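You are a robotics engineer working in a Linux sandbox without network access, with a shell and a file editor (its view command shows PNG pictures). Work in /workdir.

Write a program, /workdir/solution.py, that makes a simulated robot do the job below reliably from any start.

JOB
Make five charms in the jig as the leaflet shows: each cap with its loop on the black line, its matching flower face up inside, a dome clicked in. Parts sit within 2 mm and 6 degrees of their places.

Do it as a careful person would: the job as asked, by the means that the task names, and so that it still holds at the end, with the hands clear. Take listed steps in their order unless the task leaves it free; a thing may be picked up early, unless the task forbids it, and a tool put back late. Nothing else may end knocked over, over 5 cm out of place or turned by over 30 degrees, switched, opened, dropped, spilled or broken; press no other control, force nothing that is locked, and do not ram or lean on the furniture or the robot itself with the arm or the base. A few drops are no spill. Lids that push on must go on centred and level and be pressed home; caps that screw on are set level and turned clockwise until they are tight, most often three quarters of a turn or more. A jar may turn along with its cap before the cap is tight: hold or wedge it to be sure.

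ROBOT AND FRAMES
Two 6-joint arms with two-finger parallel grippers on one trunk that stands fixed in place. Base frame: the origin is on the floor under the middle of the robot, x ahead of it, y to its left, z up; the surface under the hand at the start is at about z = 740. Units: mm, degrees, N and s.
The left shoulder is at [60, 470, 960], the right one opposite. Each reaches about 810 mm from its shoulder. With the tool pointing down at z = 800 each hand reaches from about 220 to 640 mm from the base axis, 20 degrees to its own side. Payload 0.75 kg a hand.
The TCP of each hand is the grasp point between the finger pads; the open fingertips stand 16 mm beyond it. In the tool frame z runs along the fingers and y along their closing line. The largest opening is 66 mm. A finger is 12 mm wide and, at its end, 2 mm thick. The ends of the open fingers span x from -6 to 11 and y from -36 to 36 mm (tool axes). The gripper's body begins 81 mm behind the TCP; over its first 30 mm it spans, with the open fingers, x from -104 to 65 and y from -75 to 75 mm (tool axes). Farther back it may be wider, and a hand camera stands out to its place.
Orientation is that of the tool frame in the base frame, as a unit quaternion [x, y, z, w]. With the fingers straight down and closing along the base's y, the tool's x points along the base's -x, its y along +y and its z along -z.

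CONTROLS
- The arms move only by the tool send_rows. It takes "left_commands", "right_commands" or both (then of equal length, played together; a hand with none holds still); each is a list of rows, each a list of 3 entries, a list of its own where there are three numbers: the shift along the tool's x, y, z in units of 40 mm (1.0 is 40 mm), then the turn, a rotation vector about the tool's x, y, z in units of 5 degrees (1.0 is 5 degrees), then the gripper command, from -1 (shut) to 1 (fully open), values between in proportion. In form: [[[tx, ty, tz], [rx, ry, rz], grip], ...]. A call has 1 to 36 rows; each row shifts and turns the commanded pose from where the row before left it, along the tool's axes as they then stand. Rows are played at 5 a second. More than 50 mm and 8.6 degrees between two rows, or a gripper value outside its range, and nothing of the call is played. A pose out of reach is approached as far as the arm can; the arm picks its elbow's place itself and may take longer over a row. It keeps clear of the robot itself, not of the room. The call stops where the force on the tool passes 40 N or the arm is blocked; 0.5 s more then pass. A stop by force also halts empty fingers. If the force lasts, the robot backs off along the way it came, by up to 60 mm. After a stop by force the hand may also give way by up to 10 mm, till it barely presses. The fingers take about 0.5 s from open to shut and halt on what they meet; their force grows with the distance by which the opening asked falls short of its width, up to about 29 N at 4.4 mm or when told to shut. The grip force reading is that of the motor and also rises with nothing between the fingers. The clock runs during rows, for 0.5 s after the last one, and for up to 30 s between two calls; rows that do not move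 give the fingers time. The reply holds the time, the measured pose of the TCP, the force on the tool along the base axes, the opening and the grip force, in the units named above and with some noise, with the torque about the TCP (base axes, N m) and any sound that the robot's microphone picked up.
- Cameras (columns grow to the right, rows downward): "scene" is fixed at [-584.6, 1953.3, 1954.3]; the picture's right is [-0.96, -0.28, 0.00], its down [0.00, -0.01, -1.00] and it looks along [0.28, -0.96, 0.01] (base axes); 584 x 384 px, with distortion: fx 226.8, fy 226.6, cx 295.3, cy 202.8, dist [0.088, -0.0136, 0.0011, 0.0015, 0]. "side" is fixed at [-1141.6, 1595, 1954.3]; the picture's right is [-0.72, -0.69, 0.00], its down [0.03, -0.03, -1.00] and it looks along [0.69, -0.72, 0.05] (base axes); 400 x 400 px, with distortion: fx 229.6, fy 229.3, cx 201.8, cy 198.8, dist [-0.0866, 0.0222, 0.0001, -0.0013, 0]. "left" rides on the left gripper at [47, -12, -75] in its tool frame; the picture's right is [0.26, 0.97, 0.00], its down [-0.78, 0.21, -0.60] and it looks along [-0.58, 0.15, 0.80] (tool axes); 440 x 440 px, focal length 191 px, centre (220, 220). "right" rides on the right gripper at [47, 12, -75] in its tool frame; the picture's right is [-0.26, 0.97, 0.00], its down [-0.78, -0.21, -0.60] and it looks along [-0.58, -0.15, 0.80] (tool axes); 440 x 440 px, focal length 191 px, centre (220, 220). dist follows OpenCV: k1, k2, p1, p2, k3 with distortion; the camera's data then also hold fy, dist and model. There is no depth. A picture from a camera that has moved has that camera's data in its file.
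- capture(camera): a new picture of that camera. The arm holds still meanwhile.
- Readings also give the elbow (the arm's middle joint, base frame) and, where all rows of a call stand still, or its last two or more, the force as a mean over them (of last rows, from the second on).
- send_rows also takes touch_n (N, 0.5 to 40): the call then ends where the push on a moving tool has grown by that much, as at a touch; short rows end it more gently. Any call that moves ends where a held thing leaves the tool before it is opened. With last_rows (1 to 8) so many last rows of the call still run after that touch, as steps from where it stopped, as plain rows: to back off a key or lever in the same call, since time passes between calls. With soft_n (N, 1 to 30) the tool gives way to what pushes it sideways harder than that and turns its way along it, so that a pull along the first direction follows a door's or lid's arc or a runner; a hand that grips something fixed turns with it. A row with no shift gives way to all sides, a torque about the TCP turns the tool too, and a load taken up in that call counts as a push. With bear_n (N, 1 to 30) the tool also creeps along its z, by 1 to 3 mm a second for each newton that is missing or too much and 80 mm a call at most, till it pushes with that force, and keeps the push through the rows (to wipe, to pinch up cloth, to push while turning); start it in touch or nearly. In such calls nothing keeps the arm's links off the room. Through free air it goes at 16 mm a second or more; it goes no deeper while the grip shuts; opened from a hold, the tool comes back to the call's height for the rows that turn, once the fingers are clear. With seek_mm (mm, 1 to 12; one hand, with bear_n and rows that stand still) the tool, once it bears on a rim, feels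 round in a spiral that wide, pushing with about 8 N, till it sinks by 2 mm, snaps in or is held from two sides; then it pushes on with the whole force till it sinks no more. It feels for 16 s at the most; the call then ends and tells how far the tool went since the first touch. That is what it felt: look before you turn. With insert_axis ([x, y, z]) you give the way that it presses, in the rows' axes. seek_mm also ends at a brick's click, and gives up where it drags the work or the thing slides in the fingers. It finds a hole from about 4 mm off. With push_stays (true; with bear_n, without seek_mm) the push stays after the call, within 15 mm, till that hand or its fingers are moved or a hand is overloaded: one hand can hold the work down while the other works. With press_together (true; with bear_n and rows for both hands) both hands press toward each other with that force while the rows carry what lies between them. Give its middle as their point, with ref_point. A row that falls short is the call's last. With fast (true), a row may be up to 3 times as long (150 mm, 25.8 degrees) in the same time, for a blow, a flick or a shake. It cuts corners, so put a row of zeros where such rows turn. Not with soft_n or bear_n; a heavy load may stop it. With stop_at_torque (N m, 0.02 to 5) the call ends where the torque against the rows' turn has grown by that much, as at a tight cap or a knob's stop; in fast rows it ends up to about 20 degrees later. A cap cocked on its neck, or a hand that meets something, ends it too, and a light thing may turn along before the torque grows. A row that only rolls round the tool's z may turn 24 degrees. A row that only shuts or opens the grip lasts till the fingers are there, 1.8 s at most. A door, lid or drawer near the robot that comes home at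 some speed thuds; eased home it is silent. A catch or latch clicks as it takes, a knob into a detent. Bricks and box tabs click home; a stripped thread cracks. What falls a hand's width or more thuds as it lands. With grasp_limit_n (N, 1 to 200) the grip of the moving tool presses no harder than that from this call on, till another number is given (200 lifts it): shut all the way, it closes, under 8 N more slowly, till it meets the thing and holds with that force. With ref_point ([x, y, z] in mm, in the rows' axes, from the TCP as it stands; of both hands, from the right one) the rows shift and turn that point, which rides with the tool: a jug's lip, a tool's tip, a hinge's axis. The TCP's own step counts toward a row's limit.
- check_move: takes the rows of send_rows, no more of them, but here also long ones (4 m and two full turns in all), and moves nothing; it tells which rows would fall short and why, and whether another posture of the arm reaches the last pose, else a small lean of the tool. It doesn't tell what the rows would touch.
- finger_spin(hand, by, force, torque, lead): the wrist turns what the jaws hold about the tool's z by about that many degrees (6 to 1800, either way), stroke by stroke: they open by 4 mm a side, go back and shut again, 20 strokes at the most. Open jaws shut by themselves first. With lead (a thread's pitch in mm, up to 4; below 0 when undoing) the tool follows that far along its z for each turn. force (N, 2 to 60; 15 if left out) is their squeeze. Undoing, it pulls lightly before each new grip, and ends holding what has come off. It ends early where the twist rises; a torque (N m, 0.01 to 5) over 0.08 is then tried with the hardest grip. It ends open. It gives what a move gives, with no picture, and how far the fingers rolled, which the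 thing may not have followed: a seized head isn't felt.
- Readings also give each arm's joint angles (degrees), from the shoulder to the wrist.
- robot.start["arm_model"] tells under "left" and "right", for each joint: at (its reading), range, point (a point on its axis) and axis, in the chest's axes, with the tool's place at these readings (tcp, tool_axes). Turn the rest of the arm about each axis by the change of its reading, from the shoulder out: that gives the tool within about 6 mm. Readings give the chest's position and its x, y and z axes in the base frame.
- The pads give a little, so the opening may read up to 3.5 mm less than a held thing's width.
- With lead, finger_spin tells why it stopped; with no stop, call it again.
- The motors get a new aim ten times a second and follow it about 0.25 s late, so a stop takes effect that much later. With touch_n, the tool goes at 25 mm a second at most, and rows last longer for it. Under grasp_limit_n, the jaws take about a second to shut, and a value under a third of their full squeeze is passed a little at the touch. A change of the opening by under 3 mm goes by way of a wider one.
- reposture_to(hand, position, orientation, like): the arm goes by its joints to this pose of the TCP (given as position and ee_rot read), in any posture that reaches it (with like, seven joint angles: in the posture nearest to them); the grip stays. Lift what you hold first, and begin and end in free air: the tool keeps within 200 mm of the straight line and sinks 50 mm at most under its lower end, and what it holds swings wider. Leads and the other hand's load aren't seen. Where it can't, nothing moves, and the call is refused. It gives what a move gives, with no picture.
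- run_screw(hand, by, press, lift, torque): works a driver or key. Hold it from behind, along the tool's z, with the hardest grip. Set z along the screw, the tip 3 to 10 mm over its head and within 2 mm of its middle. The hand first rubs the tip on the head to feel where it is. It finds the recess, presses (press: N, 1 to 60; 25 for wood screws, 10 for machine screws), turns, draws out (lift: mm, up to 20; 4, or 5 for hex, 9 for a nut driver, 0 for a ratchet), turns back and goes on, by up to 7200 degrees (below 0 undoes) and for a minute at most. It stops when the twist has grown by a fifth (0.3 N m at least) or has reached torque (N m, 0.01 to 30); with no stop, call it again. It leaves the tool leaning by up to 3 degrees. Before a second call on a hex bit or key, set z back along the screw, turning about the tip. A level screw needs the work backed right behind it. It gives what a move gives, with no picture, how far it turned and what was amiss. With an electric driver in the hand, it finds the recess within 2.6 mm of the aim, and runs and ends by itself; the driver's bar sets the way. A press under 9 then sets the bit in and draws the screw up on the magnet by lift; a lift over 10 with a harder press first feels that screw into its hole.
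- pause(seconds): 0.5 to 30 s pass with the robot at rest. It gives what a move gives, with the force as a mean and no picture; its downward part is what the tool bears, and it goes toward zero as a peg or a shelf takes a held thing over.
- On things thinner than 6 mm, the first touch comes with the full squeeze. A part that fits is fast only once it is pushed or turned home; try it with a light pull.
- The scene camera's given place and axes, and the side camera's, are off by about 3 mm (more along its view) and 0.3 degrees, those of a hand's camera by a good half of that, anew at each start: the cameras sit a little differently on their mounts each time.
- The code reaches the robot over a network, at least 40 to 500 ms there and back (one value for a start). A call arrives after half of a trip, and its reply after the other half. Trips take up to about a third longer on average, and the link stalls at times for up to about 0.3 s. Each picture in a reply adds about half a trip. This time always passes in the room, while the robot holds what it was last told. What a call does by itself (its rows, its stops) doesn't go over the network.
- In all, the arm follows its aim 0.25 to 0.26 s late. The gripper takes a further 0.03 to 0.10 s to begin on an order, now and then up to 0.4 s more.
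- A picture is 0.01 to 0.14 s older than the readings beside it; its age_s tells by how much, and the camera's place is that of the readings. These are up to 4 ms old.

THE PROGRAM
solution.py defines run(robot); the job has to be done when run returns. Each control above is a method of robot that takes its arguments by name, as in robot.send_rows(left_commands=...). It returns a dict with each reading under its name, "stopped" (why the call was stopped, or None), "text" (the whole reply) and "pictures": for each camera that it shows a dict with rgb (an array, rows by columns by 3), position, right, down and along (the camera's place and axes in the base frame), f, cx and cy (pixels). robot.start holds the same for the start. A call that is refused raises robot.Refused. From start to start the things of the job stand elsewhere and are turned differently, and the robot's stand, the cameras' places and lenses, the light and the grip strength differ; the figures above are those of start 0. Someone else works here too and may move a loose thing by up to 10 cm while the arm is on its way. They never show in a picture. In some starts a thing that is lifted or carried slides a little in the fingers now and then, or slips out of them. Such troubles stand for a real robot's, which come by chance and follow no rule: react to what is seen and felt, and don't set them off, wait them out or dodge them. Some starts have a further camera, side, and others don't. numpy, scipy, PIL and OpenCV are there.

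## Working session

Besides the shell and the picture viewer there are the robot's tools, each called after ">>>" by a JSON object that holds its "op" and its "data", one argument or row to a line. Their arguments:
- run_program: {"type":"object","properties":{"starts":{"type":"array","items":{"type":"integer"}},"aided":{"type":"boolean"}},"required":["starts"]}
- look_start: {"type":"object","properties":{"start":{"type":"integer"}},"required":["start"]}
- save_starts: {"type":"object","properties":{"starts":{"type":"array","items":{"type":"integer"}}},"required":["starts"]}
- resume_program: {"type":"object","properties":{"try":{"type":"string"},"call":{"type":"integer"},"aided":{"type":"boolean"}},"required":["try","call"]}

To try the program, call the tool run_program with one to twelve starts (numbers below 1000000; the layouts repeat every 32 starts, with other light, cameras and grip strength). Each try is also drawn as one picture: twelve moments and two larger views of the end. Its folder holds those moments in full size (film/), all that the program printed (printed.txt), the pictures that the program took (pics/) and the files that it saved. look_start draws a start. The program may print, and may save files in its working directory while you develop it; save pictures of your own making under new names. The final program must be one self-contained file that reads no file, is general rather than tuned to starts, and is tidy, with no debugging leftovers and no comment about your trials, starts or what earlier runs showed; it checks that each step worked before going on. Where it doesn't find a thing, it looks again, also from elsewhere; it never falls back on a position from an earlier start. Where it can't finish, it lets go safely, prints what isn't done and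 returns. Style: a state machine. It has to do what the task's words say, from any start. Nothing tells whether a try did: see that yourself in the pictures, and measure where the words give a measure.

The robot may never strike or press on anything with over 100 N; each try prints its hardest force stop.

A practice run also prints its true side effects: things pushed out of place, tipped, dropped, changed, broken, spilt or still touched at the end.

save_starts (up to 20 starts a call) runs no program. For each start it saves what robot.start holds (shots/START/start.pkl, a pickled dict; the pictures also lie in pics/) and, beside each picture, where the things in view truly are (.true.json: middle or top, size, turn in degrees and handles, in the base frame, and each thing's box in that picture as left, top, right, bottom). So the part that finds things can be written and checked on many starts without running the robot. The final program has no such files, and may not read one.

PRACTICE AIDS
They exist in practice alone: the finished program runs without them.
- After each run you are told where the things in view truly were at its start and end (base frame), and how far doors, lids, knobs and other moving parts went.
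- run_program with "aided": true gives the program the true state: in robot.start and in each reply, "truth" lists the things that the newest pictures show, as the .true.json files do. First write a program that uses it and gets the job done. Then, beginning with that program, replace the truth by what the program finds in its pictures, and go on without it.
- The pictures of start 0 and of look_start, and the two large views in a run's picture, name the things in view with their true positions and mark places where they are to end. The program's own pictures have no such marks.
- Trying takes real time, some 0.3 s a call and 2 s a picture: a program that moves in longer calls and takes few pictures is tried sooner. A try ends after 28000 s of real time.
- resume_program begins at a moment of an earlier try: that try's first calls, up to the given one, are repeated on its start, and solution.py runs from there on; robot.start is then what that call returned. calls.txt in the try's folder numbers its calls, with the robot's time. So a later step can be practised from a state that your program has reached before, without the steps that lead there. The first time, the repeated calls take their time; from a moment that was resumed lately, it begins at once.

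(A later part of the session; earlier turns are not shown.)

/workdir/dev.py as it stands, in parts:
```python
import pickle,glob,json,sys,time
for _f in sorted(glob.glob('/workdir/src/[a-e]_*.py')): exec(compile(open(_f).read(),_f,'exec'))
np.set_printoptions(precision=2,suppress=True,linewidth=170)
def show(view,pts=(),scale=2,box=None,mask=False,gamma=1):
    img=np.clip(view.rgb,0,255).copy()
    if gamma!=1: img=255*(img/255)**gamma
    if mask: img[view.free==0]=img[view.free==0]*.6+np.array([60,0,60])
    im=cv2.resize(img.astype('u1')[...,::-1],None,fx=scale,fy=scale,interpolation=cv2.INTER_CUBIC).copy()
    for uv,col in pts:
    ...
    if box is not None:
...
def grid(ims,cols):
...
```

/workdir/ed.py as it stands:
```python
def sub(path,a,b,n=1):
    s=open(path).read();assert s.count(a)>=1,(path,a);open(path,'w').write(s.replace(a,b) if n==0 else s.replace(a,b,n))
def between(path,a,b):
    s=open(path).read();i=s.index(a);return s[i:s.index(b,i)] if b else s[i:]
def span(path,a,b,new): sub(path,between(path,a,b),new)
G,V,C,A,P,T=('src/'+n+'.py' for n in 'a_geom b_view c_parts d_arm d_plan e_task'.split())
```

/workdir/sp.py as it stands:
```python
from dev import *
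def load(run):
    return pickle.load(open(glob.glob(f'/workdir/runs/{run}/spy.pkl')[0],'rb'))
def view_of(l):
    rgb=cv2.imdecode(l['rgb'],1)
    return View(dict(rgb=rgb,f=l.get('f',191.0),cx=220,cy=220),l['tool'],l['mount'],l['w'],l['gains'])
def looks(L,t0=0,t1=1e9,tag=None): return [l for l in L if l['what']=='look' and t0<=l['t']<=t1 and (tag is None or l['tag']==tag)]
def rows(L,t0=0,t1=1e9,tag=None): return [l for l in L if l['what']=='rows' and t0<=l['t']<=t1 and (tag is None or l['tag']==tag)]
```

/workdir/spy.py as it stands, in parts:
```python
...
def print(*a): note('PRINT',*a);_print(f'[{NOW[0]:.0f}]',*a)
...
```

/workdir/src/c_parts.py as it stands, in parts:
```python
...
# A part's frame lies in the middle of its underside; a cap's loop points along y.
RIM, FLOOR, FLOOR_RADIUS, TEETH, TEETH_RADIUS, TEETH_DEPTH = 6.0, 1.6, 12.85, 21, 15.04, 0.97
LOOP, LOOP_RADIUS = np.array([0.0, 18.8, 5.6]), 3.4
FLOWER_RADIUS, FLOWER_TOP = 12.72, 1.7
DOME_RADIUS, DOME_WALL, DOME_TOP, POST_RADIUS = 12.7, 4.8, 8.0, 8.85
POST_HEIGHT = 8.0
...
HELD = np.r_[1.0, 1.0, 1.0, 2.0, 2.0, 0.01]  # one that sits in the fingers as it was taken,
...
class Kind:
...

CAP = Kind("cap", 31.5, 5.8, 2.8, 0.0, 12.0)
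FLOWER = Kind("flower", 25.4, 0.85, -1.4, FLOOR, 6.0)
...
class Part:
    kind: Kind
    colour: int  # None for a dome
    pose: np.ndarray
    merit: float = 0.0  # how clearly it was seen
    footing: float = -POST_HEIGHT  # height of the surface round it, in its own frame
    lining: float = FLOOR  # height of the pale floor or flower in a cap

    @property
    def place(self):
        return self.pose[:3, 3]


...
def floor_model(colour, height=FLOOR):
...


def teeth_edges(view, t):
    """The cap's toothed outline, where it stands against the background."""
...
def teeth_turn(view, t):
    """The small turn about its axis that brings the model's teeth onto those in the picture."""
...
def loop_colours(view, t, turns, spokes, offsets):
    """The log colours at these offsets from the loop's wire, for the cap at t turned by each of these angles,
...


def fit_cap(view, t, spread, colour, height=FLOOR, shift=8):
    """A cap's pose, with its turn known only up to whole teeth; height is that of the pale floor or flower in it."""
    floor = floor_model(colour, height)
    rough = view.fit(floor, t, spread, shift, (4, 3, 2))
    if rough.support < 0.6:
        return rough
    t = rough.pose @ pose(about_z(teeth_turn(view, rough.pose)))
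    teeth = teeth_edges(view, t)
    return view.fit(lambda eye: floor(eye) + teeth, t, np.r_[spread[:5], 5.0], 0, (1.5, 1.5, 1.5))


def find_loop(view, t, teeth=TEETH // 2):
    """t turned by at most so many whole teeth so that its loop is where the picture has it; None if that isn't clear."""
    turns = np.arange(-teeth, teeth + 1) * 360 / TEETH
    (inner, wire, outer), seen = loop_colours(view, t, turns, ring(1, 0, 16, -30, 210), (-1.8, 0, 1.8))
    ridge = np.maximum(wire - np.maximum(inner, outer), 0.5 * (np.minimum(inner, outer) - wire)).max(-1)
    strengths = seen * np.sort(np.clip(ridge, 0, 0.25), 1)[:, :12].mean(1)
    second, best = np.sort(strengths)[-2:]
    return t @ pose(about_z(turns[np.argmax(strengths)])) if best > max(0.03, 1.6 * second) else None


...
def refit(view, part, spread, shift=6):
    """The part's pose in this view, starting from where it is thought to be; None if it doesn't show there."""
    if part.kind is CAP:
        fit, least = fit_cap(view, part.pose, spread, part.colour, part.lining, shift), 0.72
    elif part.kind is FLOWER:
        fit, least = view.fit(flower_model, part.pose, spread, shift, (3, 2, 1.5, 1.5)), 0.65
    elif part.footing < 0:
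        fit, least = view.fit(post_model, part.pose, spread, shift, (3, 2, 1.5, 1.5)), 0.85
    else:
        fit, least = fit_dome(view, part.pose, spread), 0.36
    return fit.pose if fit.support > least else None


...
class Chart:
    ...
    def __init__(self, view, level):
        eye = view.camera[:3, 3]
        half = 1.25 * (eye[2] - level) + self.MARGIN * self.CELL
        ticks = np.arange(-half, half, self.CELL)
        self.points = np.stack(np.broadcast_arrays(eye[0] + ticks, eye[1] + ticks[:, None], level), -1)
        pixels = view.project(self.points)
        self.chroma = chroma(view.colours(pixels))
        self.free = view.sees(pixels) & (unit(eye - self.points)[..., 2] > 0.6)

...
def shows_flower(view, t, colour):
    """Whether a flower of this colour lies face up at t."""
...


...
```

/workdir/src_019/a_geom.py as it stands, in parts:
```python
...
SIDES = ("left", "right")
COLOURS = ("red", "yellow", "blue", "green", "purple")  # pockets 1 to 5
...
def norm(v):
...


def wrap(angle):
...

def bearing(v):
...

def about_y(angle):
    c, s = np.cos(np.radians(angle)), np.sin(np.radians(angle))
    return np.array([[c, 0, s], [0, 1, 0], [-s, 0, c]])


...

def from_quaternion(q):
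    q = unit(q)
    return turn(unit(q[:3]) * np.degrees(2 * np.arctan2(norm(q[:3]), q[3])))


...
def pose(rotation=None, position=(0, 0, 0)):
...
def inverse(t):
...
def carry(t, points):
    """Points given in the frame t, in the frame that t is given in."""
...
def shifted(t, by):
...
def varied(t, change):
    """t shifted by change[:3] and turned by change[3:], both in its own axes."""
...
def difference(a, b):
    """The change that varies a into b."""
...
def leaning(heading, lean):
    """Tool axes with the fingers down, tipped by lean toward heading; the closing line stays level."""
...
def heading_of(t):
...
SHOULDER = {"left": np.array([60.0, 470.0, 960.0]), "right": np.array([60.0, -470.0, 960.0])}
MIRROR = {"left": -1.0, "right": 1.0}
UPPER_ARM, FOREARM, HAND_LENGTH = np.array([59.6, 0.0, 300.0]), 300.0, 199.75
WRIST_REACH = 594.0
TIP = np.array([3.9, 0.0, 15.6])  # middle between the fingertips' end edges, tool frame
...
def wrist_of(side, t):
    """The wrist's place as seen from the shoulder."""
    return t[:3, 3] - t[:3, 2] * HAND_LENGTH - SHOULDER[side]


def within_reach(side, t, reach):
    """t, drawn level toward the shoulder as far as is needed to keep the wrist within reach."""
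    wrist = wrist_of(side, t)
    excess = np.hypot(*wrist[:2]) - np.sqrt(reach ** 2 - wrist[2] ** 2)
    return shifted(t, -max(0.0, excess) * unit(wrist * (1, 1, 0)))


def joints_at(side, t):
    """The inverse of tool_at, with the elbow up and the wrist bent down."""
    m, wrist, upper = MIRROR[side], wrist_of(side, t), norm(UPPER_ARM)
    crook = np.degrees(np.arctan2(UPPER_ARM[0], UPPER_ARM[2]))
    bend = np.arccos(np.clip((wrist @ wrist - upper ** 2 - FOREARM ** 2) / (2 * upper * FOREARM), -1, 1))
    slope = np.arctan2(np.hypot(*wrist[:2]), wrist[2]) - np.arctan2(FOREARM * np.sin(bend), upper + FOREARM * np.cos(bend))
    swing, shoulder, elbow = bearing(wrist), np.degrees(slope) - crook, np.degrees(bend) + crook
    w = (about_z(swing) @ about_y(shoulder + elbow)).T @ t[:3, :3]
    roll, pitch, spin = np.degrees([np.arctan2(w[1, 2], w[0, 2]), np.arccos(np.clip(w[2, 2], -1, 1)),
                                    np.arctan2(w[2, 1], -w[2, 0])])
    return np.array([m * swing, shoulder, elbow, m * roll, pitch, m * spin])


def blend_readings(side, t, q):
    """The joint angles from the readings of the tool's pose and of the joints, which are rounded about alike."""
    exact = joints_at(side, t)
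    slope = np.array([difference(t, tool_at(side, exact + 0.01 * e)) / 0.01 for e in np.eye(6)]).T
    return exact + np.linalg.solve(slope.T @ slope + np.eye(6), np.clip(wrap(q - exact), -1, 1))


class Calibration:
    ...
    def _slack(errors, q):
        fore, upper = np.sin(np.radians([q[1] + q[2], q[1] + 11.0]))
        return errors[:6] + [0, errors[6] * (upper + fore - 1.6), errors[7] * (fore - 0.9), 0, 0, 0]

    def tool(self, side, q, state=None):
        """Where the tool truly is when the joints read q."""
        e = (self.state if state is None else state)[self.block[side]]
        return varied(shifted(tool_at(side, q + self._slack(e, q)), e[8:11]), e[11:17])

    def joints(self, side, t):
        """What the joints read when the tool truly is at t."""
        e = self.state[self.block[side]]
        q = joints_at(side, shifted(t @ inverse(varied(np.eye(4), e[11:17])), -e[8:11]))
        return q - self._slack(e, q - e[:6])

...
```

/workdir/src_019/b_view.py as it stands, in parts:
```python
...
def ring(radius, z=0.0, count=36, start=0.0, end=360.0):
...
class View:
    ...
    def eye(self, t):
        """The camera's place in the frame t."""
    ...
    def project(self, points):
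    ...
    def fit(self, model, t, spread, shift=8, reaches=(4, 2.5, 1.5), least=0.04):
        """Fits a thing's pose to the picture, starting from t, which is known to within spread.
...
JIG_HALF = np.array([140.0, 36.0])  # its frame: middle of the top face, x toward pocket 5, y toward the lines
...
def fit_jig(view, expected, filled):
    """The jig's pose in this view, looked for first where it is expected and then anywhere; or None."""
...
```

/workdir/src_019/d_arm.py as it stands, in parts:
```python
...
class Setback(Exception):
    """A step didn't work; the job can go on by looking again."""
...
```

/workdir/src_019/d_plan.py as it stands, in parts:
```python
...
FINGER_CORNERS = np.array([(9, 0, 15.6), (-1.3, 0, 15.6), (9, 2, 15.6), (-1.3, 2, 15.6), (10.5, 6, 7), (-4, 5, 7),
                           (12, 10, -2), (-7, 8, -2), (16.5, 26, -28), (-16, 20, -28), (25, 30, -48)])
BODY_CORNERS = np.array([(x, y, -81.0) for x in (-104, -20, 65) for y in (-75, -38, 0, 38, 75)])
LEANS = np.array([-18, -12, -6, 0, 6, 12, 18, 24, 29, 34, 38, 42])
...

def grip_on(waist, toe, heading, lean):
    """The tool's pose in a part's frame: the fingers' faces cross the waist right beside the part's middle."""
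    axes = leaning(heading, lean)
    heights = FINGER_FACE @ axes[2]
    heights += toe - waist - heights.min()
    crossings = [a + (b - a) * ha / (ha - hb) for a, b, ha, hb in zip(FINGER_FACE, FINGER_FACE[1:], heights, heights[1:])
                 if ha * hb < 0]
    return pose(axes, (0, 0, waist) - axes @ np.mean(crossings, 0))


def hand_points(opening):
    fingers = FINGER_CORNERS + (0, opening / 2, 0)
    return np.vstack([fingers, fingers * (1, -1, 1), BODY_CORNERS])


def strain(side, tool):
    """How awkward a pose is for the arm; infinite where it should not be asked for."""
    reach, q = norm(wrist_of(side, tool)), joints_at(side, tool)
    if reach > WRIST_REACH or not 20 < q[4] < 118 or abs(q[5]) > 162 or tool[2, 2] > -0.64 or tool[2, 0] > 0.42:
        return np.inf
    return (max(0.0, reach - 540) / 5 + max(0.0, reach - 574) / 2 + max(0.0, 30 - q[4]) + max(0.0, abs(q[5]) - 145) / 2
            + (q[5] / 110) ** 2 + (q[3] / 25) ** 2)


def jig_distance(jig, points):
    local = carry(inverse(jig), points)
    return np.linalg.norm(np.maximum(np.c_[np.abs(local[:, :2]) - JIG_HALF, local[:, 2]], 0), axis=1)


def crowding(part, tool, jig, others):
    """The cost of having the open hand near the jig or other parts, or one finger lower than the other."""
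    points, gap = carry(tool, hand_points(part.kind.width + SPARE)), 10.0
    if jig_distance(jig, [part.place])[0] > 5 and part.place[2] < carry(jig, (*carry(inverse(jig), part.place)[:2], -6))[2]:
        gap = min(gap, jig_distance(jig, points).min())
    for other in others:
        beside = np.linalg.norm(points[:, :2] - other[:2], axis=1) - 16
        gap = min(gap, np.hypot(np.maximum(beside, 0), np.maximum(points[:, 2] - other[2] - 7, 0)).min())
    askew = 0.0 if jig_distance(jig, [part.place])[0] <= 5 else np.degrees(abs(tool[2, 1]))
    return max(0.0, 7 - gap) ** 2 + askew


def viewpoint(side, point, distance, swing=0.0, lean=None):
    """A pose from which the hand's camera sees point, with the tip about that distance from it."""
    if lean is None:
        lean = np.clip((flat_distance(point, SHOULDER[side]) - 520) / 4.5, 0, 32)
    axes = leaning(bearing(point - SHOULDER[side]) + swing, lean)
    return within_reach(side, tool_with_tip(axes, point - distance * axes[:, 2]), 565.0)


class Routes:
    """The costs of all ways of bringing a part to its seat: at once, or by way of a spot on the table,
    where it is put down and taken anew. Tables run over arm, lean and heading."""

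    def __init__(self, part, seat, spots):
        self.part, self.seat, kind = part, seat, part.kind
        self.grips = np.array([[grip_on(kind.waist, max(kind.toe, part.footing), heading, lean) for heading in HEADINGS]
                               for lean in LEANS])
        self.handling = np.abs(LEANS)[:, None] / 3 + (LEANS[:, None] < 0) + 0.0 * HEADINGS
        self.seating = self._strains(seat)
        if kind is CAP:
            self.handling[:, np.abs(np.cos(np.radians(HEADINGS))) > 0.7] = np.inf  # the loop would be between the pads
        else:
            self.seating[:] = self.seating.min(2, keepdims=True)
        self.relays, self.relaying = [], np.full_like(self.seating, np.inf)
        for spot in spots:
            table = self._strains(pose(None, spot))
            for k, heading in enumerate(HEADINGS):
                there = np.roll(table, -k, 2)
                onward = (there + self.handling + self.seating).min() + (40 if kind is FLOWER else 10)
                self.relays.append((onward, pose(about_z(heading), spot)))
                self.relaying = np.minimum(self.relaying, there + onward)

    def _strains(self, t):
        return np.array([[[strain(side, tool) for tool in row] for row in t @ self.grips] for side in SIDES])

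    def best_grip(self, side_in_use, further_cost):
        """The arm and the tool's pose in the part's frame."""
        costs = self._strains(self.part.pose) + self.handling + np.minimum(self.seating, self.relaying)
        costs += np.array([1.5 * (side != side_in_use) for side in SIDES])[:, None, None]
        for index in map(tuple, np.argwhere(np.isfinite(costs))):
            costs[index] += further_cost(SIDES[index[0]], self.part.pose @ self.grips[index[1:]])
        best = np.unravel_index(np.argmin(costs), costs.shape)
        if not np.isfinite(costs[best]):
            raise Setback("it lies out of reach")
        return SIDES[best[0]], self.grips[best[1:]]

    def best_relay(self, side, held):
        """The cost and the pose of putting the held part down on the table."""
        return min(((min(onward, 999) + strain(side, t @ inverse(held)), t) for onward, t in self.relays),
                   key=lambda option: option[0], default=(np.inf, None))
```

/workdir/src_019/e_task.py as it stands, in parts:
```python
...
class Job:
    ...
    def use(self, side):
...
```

```bash
cd /workdir && cat > e1.py <<'EOF'
from ed import *
sub(C,"6.0, 1.6, 12.85, 21, 15.04, 0.97","6.0, 1.6, 12.72, 21, 14.89, 0.97")
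sub(C,"FLOWER_RADIUS, FLOWER_TOP = 12.72, 1.7","FLOWER_RADIUS, FLOWER_TOP = 12.53, 1.7")
sub(C,"12.7, 4.8, 8.0, 8.85","12.7, 4.8, 8.0, 8.77")
span(G,"def about_y","def from_quaternion",'''def about(axis, angle):
    """The rotation about a base axis; for an array of angles, an array of them."""
    i, j, c, s = (axis + 1) % 3, (axis + 2) % 3, np.cos(np.radians(angle)), np.sin(np.radians(angle))
    result = np.zeros(np.shape(angle) + (3, 3))
    result[..., axis, axis], result[..., i, i], result[..., j, j], result[..., j, i], result[..., i, j] = 1, c, c, s, -s
    return result


def about_y(angle):
    return about(1, angle)


def about_z(angle):
    return about(2, angle)


''')
sub(G,"return t[:3, 3] - t[:3, 2] * HAND_LENGTH - SHOULDER[side]","return t[..., :3, 3] - t[..., :3, 2] * HAND_LENGTH - SHOULDER[side]")
span(G,"def joints_at","def blend_readings",'''def joints_at(side, t):
    """The inverse of tool_at, with the elbow up and the wrist bent down; t may be an array of poses."""
    m, upper, crook = MIRROR[side], norm(UPPER_ARM), np.arctan2(UPPER_ARM[0], UPPER_ARM[2])
    x, y, z = np.moveaxis(wrist_of(side, t), -1, 0)
    bend = np.arccos(np.clip((x * x + y * y + z * z - upper ** 2 - FOREARM ** 2) / (2 * upper * FOREARM), -1, 1))
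    slope = np.arctan2(np.hypot(x, y), z) - np.arctan2(FOREARM * np.sin(bend), upper + FOREARM * np.cos(bend))
    swing = np.arctan2(y, x)
    w = about_y(-np.degrees(slope + bend)) @ about_z(-np.degrees(swing)) @ t[..., :3, :3]
    roll, spin = np.arctan2(w[..., 1, 2], w[..., 0, 2]), np.arctan2(w[..., 2, 1], -w[..., 2, 0])
    pitch = np.arccos(np.clip(w[..., 2, 2], -1, 1))
    return np.degrees(np.stack([m * swing, slope - crook, bend + crook, m * roll, pitch, m * spin], -1))


''')
span(G,"        fore, upper = np.sin","    def tool(",'''        fore, upper = np.sin(np.radians([q[..., 1] + q[..., 2], q[..., 1] + 11.0]))
        return errors[:6] + np.stack([upper + fore - 1.6, fore - 0.9], -1) * errors[6:8] @ np.eye(6)[1:3]

''')
sub(G,"q = joints_at(side, shifted(t @ inverse(varied(np.eye(4), e[11:17])), -e[8:11]))","q = joints_at(side, pose(None, -e[8:11]) @ t @ inverse(varied(np.eye(4), e[11:17])))")
EOF
python3 e1.py && cat > t_h.py <<'EOF'
from sp import *
import sys
# in-hand yaw of caps: teeth fit / loop fit against truth
out=[]
for d in sorted(glob.glob(f'runs/{sys.argv[1]}_start*'),key=lambda s:int(s.split('start')[1])):
    L=pickle.load(open(d+'/spy.pkl','rb'));jy=None
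    for l in L:
        if l['what']!='look' or not l['truth']: continue
        T={n:(np.array(c),y,t) for n,c,y,t in l['truth'] if 'dome' not in n}
        k=COLOURS[l['pocket']]+' charm cap'
        if 'charm jig' in T: jy=T['charm jig'][1]
        if l['kind']=='cap' and l['held'] is not None and k in T and l['w']>25 and jy is not None:
            out.append(dict(l,run=d,true=T[k],jy=jy))
pickle.dump(out,open('held.pkl','wb'));print(len(out))
EOF
python3 t_h.py 019; cat > t_h2.py <<'EOF'
from sp import *
H=pickle.load(open('held.pkl','rb'))
def loop_turn(view,t):
    turns, flanks = np.arange(-180, 180, 0.5), np.vstack([ring(1, 0, 8, -35, 55), ring(1, 0, 8, 125, 215)])
    colours, seen = loop_colours(view, t, turns, flanks, (0, 1, 2, 3))
    colours -= np.median(colours[3], axis=1, keepdims=True)
    grey, dark = np.tanh(colours @ (-1, 0, 1) / 0.15).mean(-1), np.tanh(np.maximum(-colours.mean(-1), 0) / 0.3).mean(-1)
    merit = seen * (grey[0] + 0.5 * grey[1] - grey[2] - dark[2]) * np.where(np.abs(turns) < 28, 1.0, 0.35)
    near = np.abs(turns - turns[np.argmax(merit)]) < 10
    weights = np.maximum(merit[near] - 0.85 * merit.max() - 0.15 * np.median(merit[near]), 0) + 1e-9
    return np.average(turns[near], weights=weights),merit.max()
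R=[]
for l in H:
    v=view_of(l);t=l['tool']@l['held'];c=l['pocket']
    f=fit_cap(v,t,HELD,c,FLOOR+FLOWER_TOP*l['flower'],3)
    truth=l['true'][1]-l['jy']+bearing(l['jig'][:3,0])
    e=lambda p:wrap(bearing(p[:3,0])-truth)
    a,m=loop_turn(v,f.pose)
    R.append((l['tag']=='carry',c,e(t),e(f.pose),e(f.pose)+a,m,f.support))
    if abs(e(f.pose))>2 or abs(e(f.pose)+a)>3 and m>.3: print(l['run'][5:],round(l['t']),l['tag'],COLOURS[c],np.array(R[-1][2:]),l['w'],l['true'][2])
R=np.array(R)
for k in (0,1):
    r=R[R[:,0]==k];print(k,len(r),'prior,teeth,loop median abs',np.median(abs(r[:,2:5]),0),'90%',np.percentile(abs(r[:,2:5]),90,axis=0),'merit',np.percentile(r[:,5],[5,25,50,90]))
EOF
python3 t_h2.py
```

```text
160
019_start3 163 carry red [-10.34 -17.6   -1.55   1.12   0.85] 31.3 4
019_start3 283 grasp yellow [-0.95 -0.94 10.13  0.36  0.94] 31.7 0
019_start3 357 grasp blue [-0.87 -0.52 -9.89  0.36  0.95] 31.7 0
019_start3 395 grasp blue [ 0.35 -0.8   8.39  0.63  1.  ] 31.1 1
019_start5 207 grasp yellow [-1.05 -0.26 -4.6   0.35  0.97] 31.4 1
019_start5 212 carry yellow [-1.36  0.47 -3.45  0.47  0.93] 30.7 3
019_start5 376 carry green [ -1.18  -0.52 153.73   0.31   0.98] 31.4 2
019_start7 133 carry red [-0.05  0.55 27.53  0.49  0.93] 31.4 4
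019_start7 283 grasp yellow [-0.22  0.21 -8.82  0.56  0.94] 31.8 0
019_start7 288 carry yellow [ 0.04  0.02 -8.51  0.44  0.89] 31.8 3
019_start7 312 grasp blue [0.1  0.51 9.89 0.34 0.94] 31.8 1
019_start7 343 grasp blue [-14.85 -16.41 -19.33   0.75   0.95] 30.7 4
019_start7 372 grasp blue [-16.22 -17.21 -13.75   0.84   0.92] 30.7 4
019_start7 1008 carry purple [-0.01 -0.46 -3.39  0.98  0.97] 31.8 3
019_start7 1039 grasp purple [-4.18 -4.05 -2.1   1.17  0.74] 30.7 3
019_start7 1041 carry purple [-0.94 -2.46 -1.76  0.93  0.72] 30.7 3
019_start8 281 grasp blue [ 0.02  0.13 21.69  0.42  1.  ] 31.8 0
019_start8 319 grasp green [-0.04 -0.06 -5.19  0.73  1.  ] 31.2 0
019_start8 355 grasp purple [-0.29 -0.35  7.61  0.35  1.  ] 31.4 0
019_start11 245 grasp yellow [  0.17  -4.96 -20.25   0.66   0.75] 31.1 0
019_start11 326 grasp blue [ 5.42 -0.48  3.72  0.38  0.97] 30.9 0
019_start11 462 grasp purple [-0.06 -0.95 19.55  0.35  1.  ] 31.3 0
019_start11 505 carry purple [-10.04 -16.91  39.14   0.06   0.91] 31.3 0
019_start12 378 grasp green [-0.08 -0.75  5.7   0.49  0.95] 31.2 1
019_start12 385 carry green [-0.87 -0.53  3.38  0.45  0.97] 31.2 3
019_start15 157 grasp red [-2.69 -2.96 -3.08  0.55  1.  ] 31.2 0
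019_start15 164 carry red [-3.12 -3.11 -3.01  1.04  0.97] 31.2 3
019_start15 290 grasp yellow [ 0.26 -0.26 10.37  0.44  0.95] 31.9 1
019_start18 254 grasp yellow [ 0.16 -0.26 -8.26  0.33  0.98] 31.3 1
019_start18 382 grasp blue [-2.35 -2.29 -1.99  1.31  0.97] 31.3 0
019_start18 387 carry blue [-2.06 -1.67 -3.23  0.32  0.99] 31.3 7
019_start18 423 grasp green [-0.55 -0.24  5.48  0.36  0.96] 31.3 0
019_start21 201 carry yellow [-0.18  3.94  0.83  0.57  0.79] 31.2 3
019_start21 381 grasp purple [ 6.    0.31 27.47  0.55  0.97] 30.8 0
019_start24 244 grasp yellow [0.09 0.53 8.89 0.45 0.98] 31.2 0
019_start29 265 grasp yellow [ -5.22   0.77 -22.79   0.66   0.75] 31.0 0
019_start29 294 carry blue [ 0.69  0.55 -7.84  0.4   0.98] 30.7 1
0 92 prior,teeth,loop median abs [0.46 0.41 9.02] 90% [  5.44   1.14 107.59] merit [0.05 0.17 0.31 0.98]
1 68 prior,teeth,loop median abs [0.25 0.48 1.49] 90% [  1.23   1.27 102.89] merit [0.05 0.26 0.54 1.13]
```

```bash
cd /workdir && python3 t_y.py 019 | grep -A5 "start7$"; python3 t_g.py 019_start7 328 358 | cut -c1-200
```

```text
== runs/019_start7
   red c@115:+16/t3 c@145:-1/t3 f@175:-1/t3[f+2 t9] d@260:-1/t3[f+0 t3] d@270:-1/t3[f+0 t3] d@1597:-3/t3[f+0 t3]
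   yellow c@298:-1/t3 f@498:-2/t3[f-1 t3] d@1085:-1/t3[f+0 t3] d@1103:-1/t3[f+0 t3] d@1600:-1/t3[f+0 t3]
   blue c@328:+0/t3 c@356:+0/t3 c@383:-1/t3 f@535:-1/t3[f+2 t11]
   green c@440:-1/t3 f@938:-1/t3[f-1 t3] d@1143:-1/t3[f-1 t3] d@1159:-1/t3[f-1 t3] d@1603:-1/t3[f-1 t3]
   purple c@470:+0/t3 f@987:+0/t3[f-1 t3] c@1024:+0/t3[f-1 t3] c@1051:+1/t3[f-1 t3] d@1195:+1/t3[f-1 t3] d@1205:+2/t3[f-1 t3]
329.6 l appro tip [444.3  31.6 803.7] hd -52 w 65.9 f [-3.  5. -2.] blue charm c [446.  30. 769.] -175.0 t3 
329.6 LOOK blue charm c [446.  30. 769.] -175.0 t3
331.6 l appro tip [445.   29.8 781.5] hd -55 w 65.9 f [-2.  2. -1.] blue charm c [446.  30. 769.] -175.0 t3 
331.6 LOOK blue charm c [446.  30. 769.] -175.0 t3
      #    left at [444.  31. 758.] foot 4.2 tilt 2 lean 13 reach 540 q [49. 51. 65. -1. 51. -6.]
      # > grasp blue cap
334.5 l grasp tip [446.2  27.6 764.9] hd -56 w 44.0 f [ 5. -8.  3.] blue charm c [446.  30. 769.] -175.0 t3 
335.7 l grasp tip [446.3  27.7 764.9] hd -56 w 44.0 f [ 3. -3.  2.] blue charm c [446.  30. 769.] -175.0 t3 
336.9 l grasp tip [446.4  27.7 764.9] hd -56 w 44.0 f [ 6. -7.  2.] blue charm c [446.  30. 769.] -175.0 t3 
338.2 l grasp tip [445.6  28.6 764.8] hd -56 w 44.0 f [-2.  2.  2.] blue charm c [446.  30. 769.] -175.0 t3 
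339.4 l grasp tip [445.9  28.5 764.8] hd -56 w 44.0 f [ 6. -6.  1.] blue charm c [446.  30. 769.] -175.0 t3 
      #    settle False 4 [ 1.29 -1.67  1.99] [ 0.93 -0.73  1.88]
341.0 l grasp tip [445.1  27.6 765. ] hd -56 w 31.8 f [ 4. -4. -0.] blue charm c [445.  29. 769.] -175.0 t4 
342.8 l grasp tip [444.6  28.8 790.9] hd -56 w 30.7 f [ 1. -0. -0.] blue charm c [446.  29. 796.] -160.0 t4 
342.8 LOOK blue charm c [446.  29. 796.] -160.0 t4
      #    held [-1.    1.39  1.99  1.45 -0.17 15.38] 30.7
      # > carry blue cap
345.6 l carry tip [442.9  32.  782. ] hd -71 w 30.7 f [-2.  3. -1.] blue charm c [445.  32. 787.] -175.0 t3 
345.6 LOOK blue charm c [445.  32. 787.] -175.0 t3
      #    held [ 0.12 -0.27  0.21  0.55 -0.05 -0.47] 30.7
      #    reach 541 q [ 49.  51.  65.   2.  52. -23.]
      # > place blue cap
347.5 l place tip [443.7  32.2 769.1] hd -71 w 30.7 f [-3.  3. -1.] blue charm c [445.  32. 774.] -175.0 t3 
348.7 l place tip [444.3  31.1 769.2] hd -71 w 30.7 f [ 0. -0. -2.] blue charm c [446.  31. 775.] -175.0 t3 
349.9 l place tip [444.1  29.8 769.9] hd -71 w 30.7 f [ 3. -4. -1.] blue charm c [446.  30. 775.] -175.0 t3 
      #    settle True 2 [-0.05  2.74 -1.41] [ 0.41  0.31 -0.63]
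351.5 l place tip [443.   29.4 766.4] hd -71 w 30.7 f [-1.  2. -1.] blue charm c [445.  30. 772.] -175.0 t3 
      #    settle True 0 [-0.68 -0.05 -0.14] [-0.68 -0.05 -0.14]
352.8 l place tip [444.4  27.9 767. ] hd -71 w 40.0 f [ 5. -5. -2.] blue charm c [446.  29. 769.] -175.0 t3 
354.7 l place tip [444.8  27.9 790.8] hd -70 w 40.0 f [ 0. -0.  0.] blue charm c [446.  29. 769.] -175.0 t3 
355.7 l place tip [443.8  28.3 790.5] hd -71 w 65.9 f [-3.  5. -0.] blue charm c [446.  29. 769.] -175.0 t3 
      # > inspect blue cap
355.7 LOOK blue charm c [446.  29. 769.] -175.0 t3
      #    seated [ 0.37 -0.01 -0.07 -0.04 -0.    3.53]
      # PRINT blue cap: its loop is 4 degrees off the line
      # > approach blue cap
```

View /workdir/v/a.png

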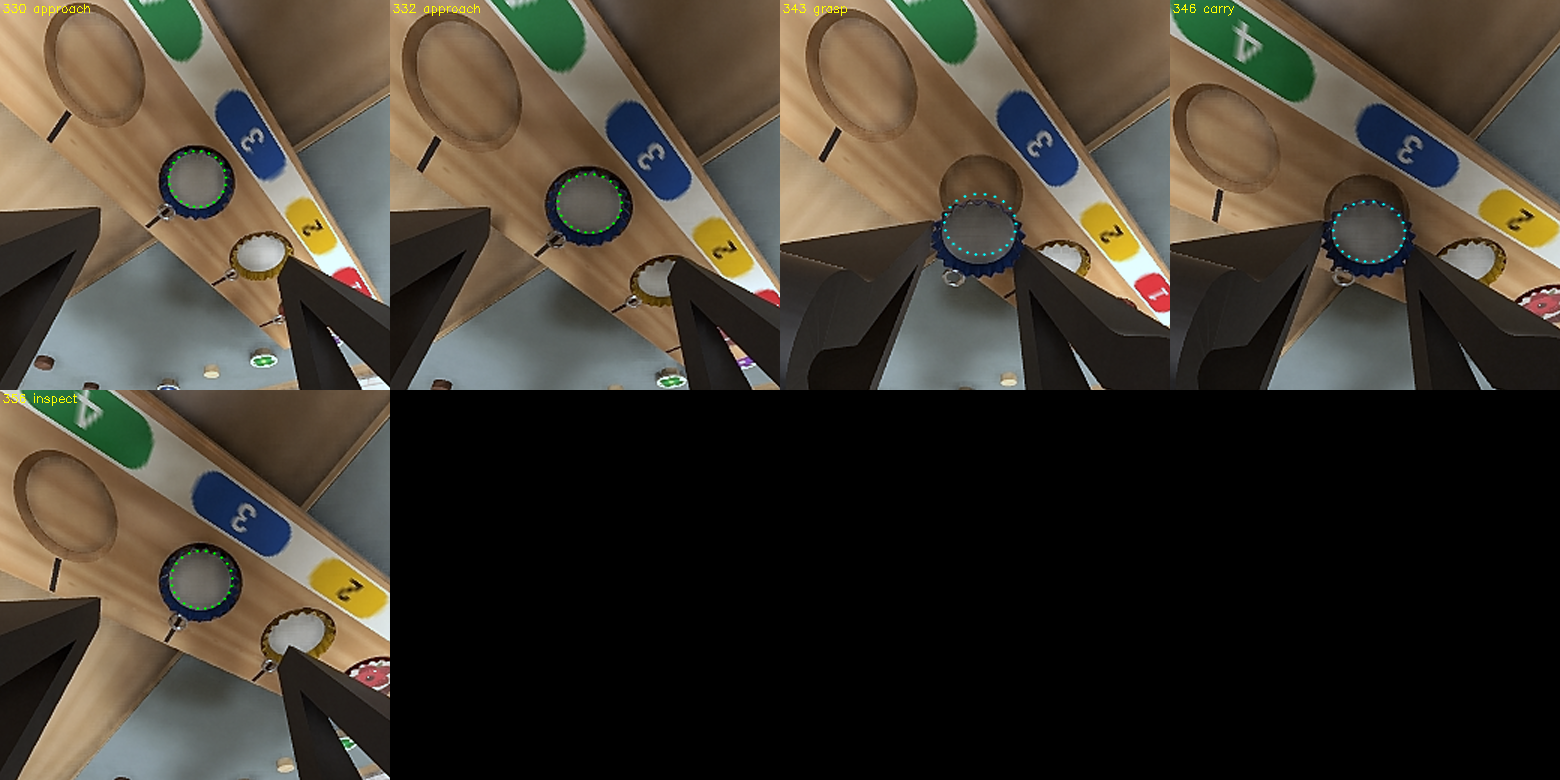

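```bash
cd /workdir && cat > t_h3.py <<'EOF'
from sp import *
H=pickle.load(open('held.pkl','rb'))
R=[]
for l in H:
    truth=l['true'][1]-l['jy']+bearing(l['jig'][:3,0])
    h=wrap(heading_of(l['tool'])-truth)
    lean=np.degrees(np.arcsin(-l['tool'][2,0]))
    if l['tag']=='grasp' or 1: R.append((h,l['w'],lean,l['tag']=='grasp'))
R=np.array(sorted(R))
import matplotlib;matplotlib.use('Agg');import matplotlib.pyplot as P
f,a=P.subplots(2,1,figsize=(12,6));a[0].scatter(R[:,0],R[:,1],c=R[:,2]);a[1].scatter(R[:,0]%30,R[:,1],c=R[:,2]);P.savefig('v/a.png')
EOF
python3 t_h3.py || python3 - <<'EOF'
exec(open('/workdir/t_h3.py').read().split('import matplotlib')[0])
for r in R[R[:,3]==1]: print(r[:3].round(1),end=' ')
EOF
```

```text
[-120.    31.7   -0.4] [-119.8   31.8   12. ] [-119.8   31.7   11.8] [-119.1   31.7    5.4] [-110.3   31.2   16.1] [-108.8   31.    17.8] [-106.5   30.9   30. ] [-100.6   31.3   -1. ] [-79.7  31.2  -0. ] [-70.3  31.2  11.7] [-60.6  31.7  -0.6] [-60.4  31.7  -0.5] [-50.1  31.4  11.8] [-50.   31.3   0.1] [-49.9  31.4  11.8] [-49.8  31.3   0. ] [-49.4  31.2  -0.6] [-49.3  31.3  -0.1] [-49.   31.1  -0.6] [-44.7  30.8  23.7] [-43.9  30.8  18.3] [44.  30.8 23.5] [44.3 31.  17.9] [44.9 31.  34.4] [48.3 31.1 23.9] [48.5 31.  17.3] [48.5 31.  -1.4] [49.1 31.3 18. ] [49.2 31.  24.7] [49.2 31.4 17.9] [49.3 31.3  0.1] [49.4 31.4 -0.3] [49.6 31.1  0.8] [49.6 31.2  5.9] [49.6 31.3  0.6] [49.7 31.3 24. ] [49.7 31.2 -0.3] [49.8 31.1 23.8] [49.8 31.3  0.4] [49.9 31.2 -0.5] [49.9 31.3 12.1] [49.9 31.2  6.4] [50.  31.3  0.3] [50.  31.2  0.4] [50.2 31.3  0.5] [50.2 31.1  0. ] [50.3 31.3  5.9] [51.2 31.4 23.1] [60.2 31.9 11.9] [67.4 31.2  0.6] [74.7 30.4 15.5] [79.2 31.2  6.1] [80.1 31.2  0.4] [80.2 31.2 12.4] [80.2 31.2 -0.5] [89.2 31.7 11.5] [89.5 31.9 11.6] [89.7 32.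   0.2] [90.2 31.8 33. ] [90.3 31.6  0.1] [91.  31.6 17.5] [99.3 31.3 -0.3] [99.7 31.2  5.5] [99.8 31.4 17. ] [103.7  30.7  13.7] [104.9  30.7  13.9] [105.4  31.   17.2] [106.1  30.7   0.7] [107.8  31.   11.2] [108.1  31.    5.1] [108.5  30.9   6.2] [110.2  31.4 -11.7] [118.6  31.8   0.9] [119.1  31.7  11.6] [119.6  31.7  -0.5] [119.7  31.9  17.8] [120.1  31.8  17.5] [120.2  31.8  12.9] [120.7  32.   -0.5] [123.7  31.4  30.6] [127.9  31.3   0.5] [129.4  31.4   5.9] [129.4  31.3  -0.6] [129.8  31.3  -1.1] [130.   31.3  -0.6] [130.1  31.2  16.3] [130.2  31.    0.1] [130.8  31.   23.6] [131.2  31.4  18.9] [135.4  30.9  11.6] [135.6  31.   29.2] [135.8  30.9  12.3] Traceback (most recent call last):
  File "/workdir/t_h3.py", line 10, in <module>
    import matplotlib;matplotlib.use('Agg');import matplotlib.pyplot as P
    ^^^^^^^^^^^^^^^^^
ModuleNotFoundError: No module named 'matplotlib'
```

```bash
cd /workdir && cat > t_fl.py <<'EOF'
from sp import *
import sys
R=[];ims=[]
for d in sorted(glob.glob(f'runs/019_start*'),key=lambda s:int(s.split('start')[1])):
    L=pickle.load(open(d+'/spy.pkl','rb'))
    for l in L:
        if l['what']!='look' or not l['truth'] or l['tag']!='inspect' or l['kind']!='flower' or l['cap'] is None: continue
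        T={n:(np.array(c),y,t) for n,c,y,t in l['truth'] if 'dome' not in n}
        c=COLOURS[l['pocket']]
        if c+' flower disc' not in T or c+' charm cap' not in T: continue
        v=view_of(l);J=fit_jig(v,l['jig'],set(l['filled']))
        if J is None: continue
        seat=J.pose@l['cap']@pose(None,(0,0,FLOOR))
        f=v.fit(flower_model,seat@pose(None,(0,0,1)),np.r_[5,5,2,8,8,.01],8,(3,2,1.5,1.5))
        e=difference(seat,f.pose);tr=T[c+' flower disc'][0]-T[c+' charm cap'][0]
        R.append((np.hypot(*e[:2]),e[2],norm(e[3:5]),f.support,np.hypot(*tr[:2]),tr[2],T[c+' flower disc'][2],shows_flower(v,seat,l['pocket'])))
        if tr[2]>0.5 or R[-1][0]>1.2:
            print(d[5:],round(l['t']),c,np.array(R[-1]));p=v.project(seat[:3,3])
            ims.append(cv2.resize(show(v,[(v.project(carry(f.pose,ring(12.5,1.7,24))),(0,255,0))],3,(p[0]-40,p[1]-40,p[0]+40,p[1]+40)),(240,240)))
R=np.array(R);print(len(R),np.percentile(R,[5,50,95],axis=0))
cv2.imwrite('v/a.png',grid(ims[:12],6))
EOF
python3 t_fl.py
```

```text
019_start0 432 yellow [1.82 2.41 8.93 1.   3.61 2.   7.   1.  ]
019_start0 1070 blue [2.47 2.1  5.13 0.88 2.24 2.   8.   1.  ]
019_start3 581 yellow [1.73 0.75 0.1  0.88 3.16 0.   4.   1.  ]
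019_start3 654 green [2.05 2.74 9.83 1.   1.41 2.   8.   1.  ]
019_start3 687 purple [1.42 1.31 0.34 1.   3.61 0.   4.   1.  ]
019_start5 936 blue [ 2.54  2.93  9.6   1.    5.    1.   10.    1.  ]
019_start7 175 red [2.19 1.83 5.35 0.83 2.24 2.   9.   1.  ]
019_start7 535 blue [ 2.39  1.62  5.97  0.88  3.16  2.   11.    1.  ]
019_start8 168 red [ 1.36  1.84  1.16  1.    2.83 -1.    4.    1.  ]
019_start8 448 blue [ 1.5   1.63  0.85  1.    3.61 -1.    4.    1.  ]
019_start8 478 green [1.62 1.47 0.88 1.   3.61 0.   4.   1.  ]
019_start12 204 red [ 1.7   1.53  0.74  0.94  3.16 -1.    3.    1.  ]
019_start12 466 yellow [1.23 1.12 0.97 0.98 2.24 0.   3.   1.  ]
019_start12 502 blue [2.4  3.41 9.36 1.   3.   2.   8.   1.  ]
019_start15 1327 blue [ 1.37  1.73  0.31  1.    4.12 -1.    2.    1.  ]
019_start18 638 blue [ 1.34  1.51  0.19  1.    4.47 -1.    5.    1.  ]
019_start21 135 red [ 1.69  1.6   0.63  1.    3.61 -1.    3.    1.  ]
019_start21 447 blue [1.52 2.07 0.53 1.   4.24 0.   3.   1.  ]
019_start21 472 green [1.96 1.37 1.75 0.94 3.61 0.   3.   1.  ]
019_start24 186 red [1.53 1.97 0.27 1.   3.16 0.   3.   1.  ]
019_start24 802 blue [1.22 1.68 0.72 1.   2.24 0.   3.   1.  ]
019_start24 839 green [ 1.68  1.64  0.36  1.    4.12 -1.    3.    1.  ]
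019_start24 883 purple [1.27 1.36 0.91 0.96 3.16 0.   3.   1.  ]
019_start29 150 red [ 1.54  1.34  0.26  0.94  4.   -1.    0.    1.  ]
019_start29 599 blue [ 1.28  1.38  0.27  1.    4.   -1.    0.    1.  ]
52 [[ 0.2   0.67  0.12  0.88  2.24 -1.    0.    1.  ]
 [ 1.16  1.31  0.42  1.    3.16 -1.    3.    1.  ]
 [ 2.39  2.56  9.13  1.    4.35  2.    8.45  1.  ]]
```

View /workdir/v/a.png

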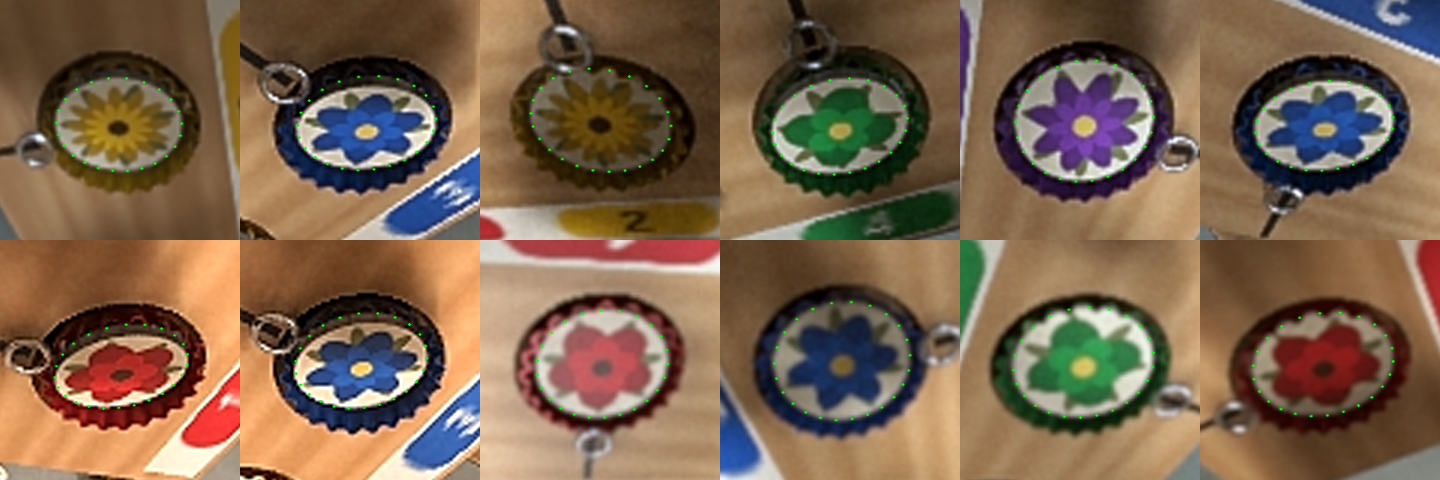

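```bash
cd /workdir && cat > e2.py <<'EOF'
from ed import *
# geometry
sub(G,"WRIST_REACH = 594.0","WRIST_REACH, MOST_SWING = 594.0, 66.0  # a shoulder that swings in farther brings the arm to the trunk")
span(G,"def within_reach","def joints_at",'''def within_reach(side, t, reach):
    """t, shifted level as far as is needed to keep the wrist within reach and the arm off the trunk."""
    m, wrist = MIRROR[side], wrist_of(side, t)
    radius = min(np.hypot(*wrist[:2]), np.sqrt(reach ** 2 - wrist[2] ** 2))
    return shifted(t, about_z(m * min(m * bearing(wrist), MOST_SWING + 2)) @ (radius, 0, wrist[2]) - wrist)


''')
# parts
sub(C,"CAP = Kind(\"cap\", 31.5,","CAP = Kind(\"cap\", 31.2,")
sub(C,"    lining: float = FLOOR  # height of the pale floor or flower in a cap\n","    lining: float = FLOOR  # height of the pale floor or flower in a cap\n    turn_known: bool = False  # whether a cap's loop has been seen\n")
span(C,"def fit_cap","def find_loop",'''def fit_cap(view, cap, spread, shift):
    """A cap's pose. Its turn is fitted only up to whole teeth, and a known one is kept where they show badly."""
    floor = floor_model(cap.colour, cap.lining)
    rough = view.fit(floor, cap.pose, spread, shift, (4, 3, 2))
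    if rough.support < 0.6:
        return rough
    t = rough.pose @ pose(about_z(teeth_turn(view, rough.pose)))
    teeth = teeth_edges(view, t)
    fine = view.fit(lambda eye: floor(eye) + teeth, t, np.r_[spread[:5], 5.0], 0, (1.5, 1.5, 1.5))
    return rough if cap.turn_known and fine.support < 0.85 else fine


''')
sub(C,"fit_cap(view, part.pose, spread, part.colour, part.lining, shift), 0.72","fit_cap(view, part, spread, shift), 0.72")
sub(C,"half = 1.25 * (eye[2] - level)","half = 1.5 * (eye[2] - level)")
sub(C,"[..., 2] > 0.6)","[..., 2] > 0.55)")
# planner
span(P,"LEANS =","SPARE",'''LEANS = np.array([-18, -12, -6, 0, 6, 12, 18, 24, 29, 34, 38, 42, 46])
HEADINGS = np.arange(5, 360, 10)
CAP_HEADINGS = (45, 75, 105, 135, 225, 255, 285, 315)  # there a cap sits firmly between the pads, with its loop free
''')
span(P,"def hand_points","def viewpoint",'''def hand_points(opening):
    fingers = FINGER_CORNERS + (0, opening / 2, 0)
    return np.vstack([fingers, fingers * (1, -1, 1), BODY_CORNERS])


def beyond(value, limit):
    return np.maximum(value - limit, 0.0)


def strain(arm, tools):
    """How awkward these poses are for the arm; infinite where they should not be asked for."""
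    swing, shoulder, _, roll, pitch, spin = np.moveaxis(arm.joints(tools), -1, 0)
    reach = np.linalg.norm(wrist_of(arm.side, tools), axis=-1)
    possible = ((reach < WRIST_REACH) & (swing < MOST_SWING) & (shoulder < 73) & (pitch > 16) & (pitch < 118)
                & (np.abs(spin) < 162) & (tools[..., 2, 2] < -0.64) & (tools[..., 2, 0] < 0.42))
    cost = (beyond(reach, 540) / 5 + beyond(reach, 574) / 2 + beyond(swing, 58) + beyond(shoulder, 66)
            + beyond(30, pitch) / 2 + beyond(np.abs(spin), 145) / 2 + (spin / 110) ** 2 + (roll / 25) ** 2)
    return np.where(possible, cost, np.inf)


def jig_distance(jig, points):
    return np.linalg.norm(beyond(np.abs(carry(inverse(jig), points) + (0, 0, 50)), np.r_[JIG_HALF, 50]), axis=-1)


def on_jig(jig, place):
    local = carry(inverse(jig), place)
    return np.all(np.abs(local[:2]) < JIG_HALF + 3) and local[2] > -10


def crowding(tools, opening, jig, others):
    """The cost of having the open hand near the jig, if one is given, or near the parts at these places."""
    points = hand_points(opening) @ np.swapaxes(tools[..., :3, :3], -1, -2) + tools[..., None, :3, 3]
    gap = np.full(points.shape[:-1], np.inf) if jig is None else jig_distance(jig, points)
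    for other in others:
        beside = np.linalg.norm(points[..., :2] - other[:2], axis=-1)
        gap = np.minimum(gap, np.hypot(beyond(beside, 16), beyond(points[..., 2], other[2] + 7)))
    return beyond(7, gap.min(-1)) ** 2


def grips_on(waist, toe):
    """A table of grips over lean and heading."""
    return pose_array(HEADINGS) @ np.array([grip_on(waist, toe, 0, lean) for lean in LEANS])[:, None]


def cheapest(costs):
    return np.unravel_index(np.argmin(costs), np.shape(costs))


''')
sub(P,"return pose_array(HEADINGS) @ np.array([grip_on(waist, toe, 0, lean) for lean in LEANS])[:, None]","return TURNS @ np.array([grip_on(waist, toe, lean) for lean in LEANS])[:, None]")
sub(P,"CAP_HEADINGS =","TURNS = np.array([pose(about_z(heading)) for heading in HEADINGS])\nCAP_HEADINGS =")
sub(P,"def grip_on(waist, toe, heading, lean):","def grip_on(waist, toe, lean):")
sub(P,"    axes = leaning(heading, lean)\n    heights","    axes = leaning(0, lean)\n    heights")
span(P,"class Routes",None,'''class Routes:
    """The costs of all ways of bringing a part to its seat: at once, or by way of a spot on the table,
    where it is put down and taken anew. Tables run over arm, lean and heading."""
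    TURNS = pose(about_z(-HEADINGS[0])) @ TURNS

    def __init__(self, arms, part, seat, spots):
        self.arms, self.part, kind = arms, part, part.kind
        self.grips = grips_on(kind.waist, max(kind.toe, part.footing))
        self.handling = np.abs(LEANS)[:, None] / 3 + (LEANS[:, None] < 0) + 0.0 * HEADINGS
        self.seating = self._strains(seat)
        if kind is CAP:
            self.handling[:, ~np.isin(HEADINGS, CAP_HEADINGS)] = np.inf
        else:
            self.seating[:] = self.seating.min(2, keepdims=True)
        self.relaying = np.full_like(self.seating, np.inf)
        self.relays = np.array([pose(None, spot) @ self.TURNS for spot in spots]).reshape(-1, len(HEADINGS), 4, 4)
        self.onward = np.zeros(self.relays.shape[:2])
        for n, spot in enumerate(spots):
            table = self._strains(pose(None, spot))
            for k in range(len(HEADINGS)):
                there = np.roll(table, -k, 2)
                self.onward[n, k] = (there + self.handling + self.seating).min() + (40 if kind is FLOWER else 10)
                self.relaying = np.minimum(self.relaying, there + self.onward[n, k])

    def _strains(self, t):
        return np.array([strain(self.arms[side], t @ self.grips) for side in SIDES])

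    def best_grip(self, further_costs):
        """The arm and the tool's pose in the part's frame."""
        costs = self._strains(self.part.pose) + self.handling + np.minimum(self.seating, self.relaying) + further_costs
        side, lean, heading = cheapest(costs)
        if not np.isfinite(costs.min()):
            raise Setback("it lies out of reach")
        return SIDES[side], self.grips[lean, heading]

    def best_relay(self, arm, held):
        """The cost and the pose of putting the held part down on the table."""
        costs = np.minimum(self.onward, 999) + strain(arm, self.relays @ inverse(held))
        return (costs.min(), self.relays[cheapest(costs)]) if costs.size else (np.inf, None)
''')
EOF
python3 e2.py; python3 - <<'EOF'
import re
s=open('/workdir/src/e_task.py').read()
print(len(s))
EOF
```

```text
27246
```

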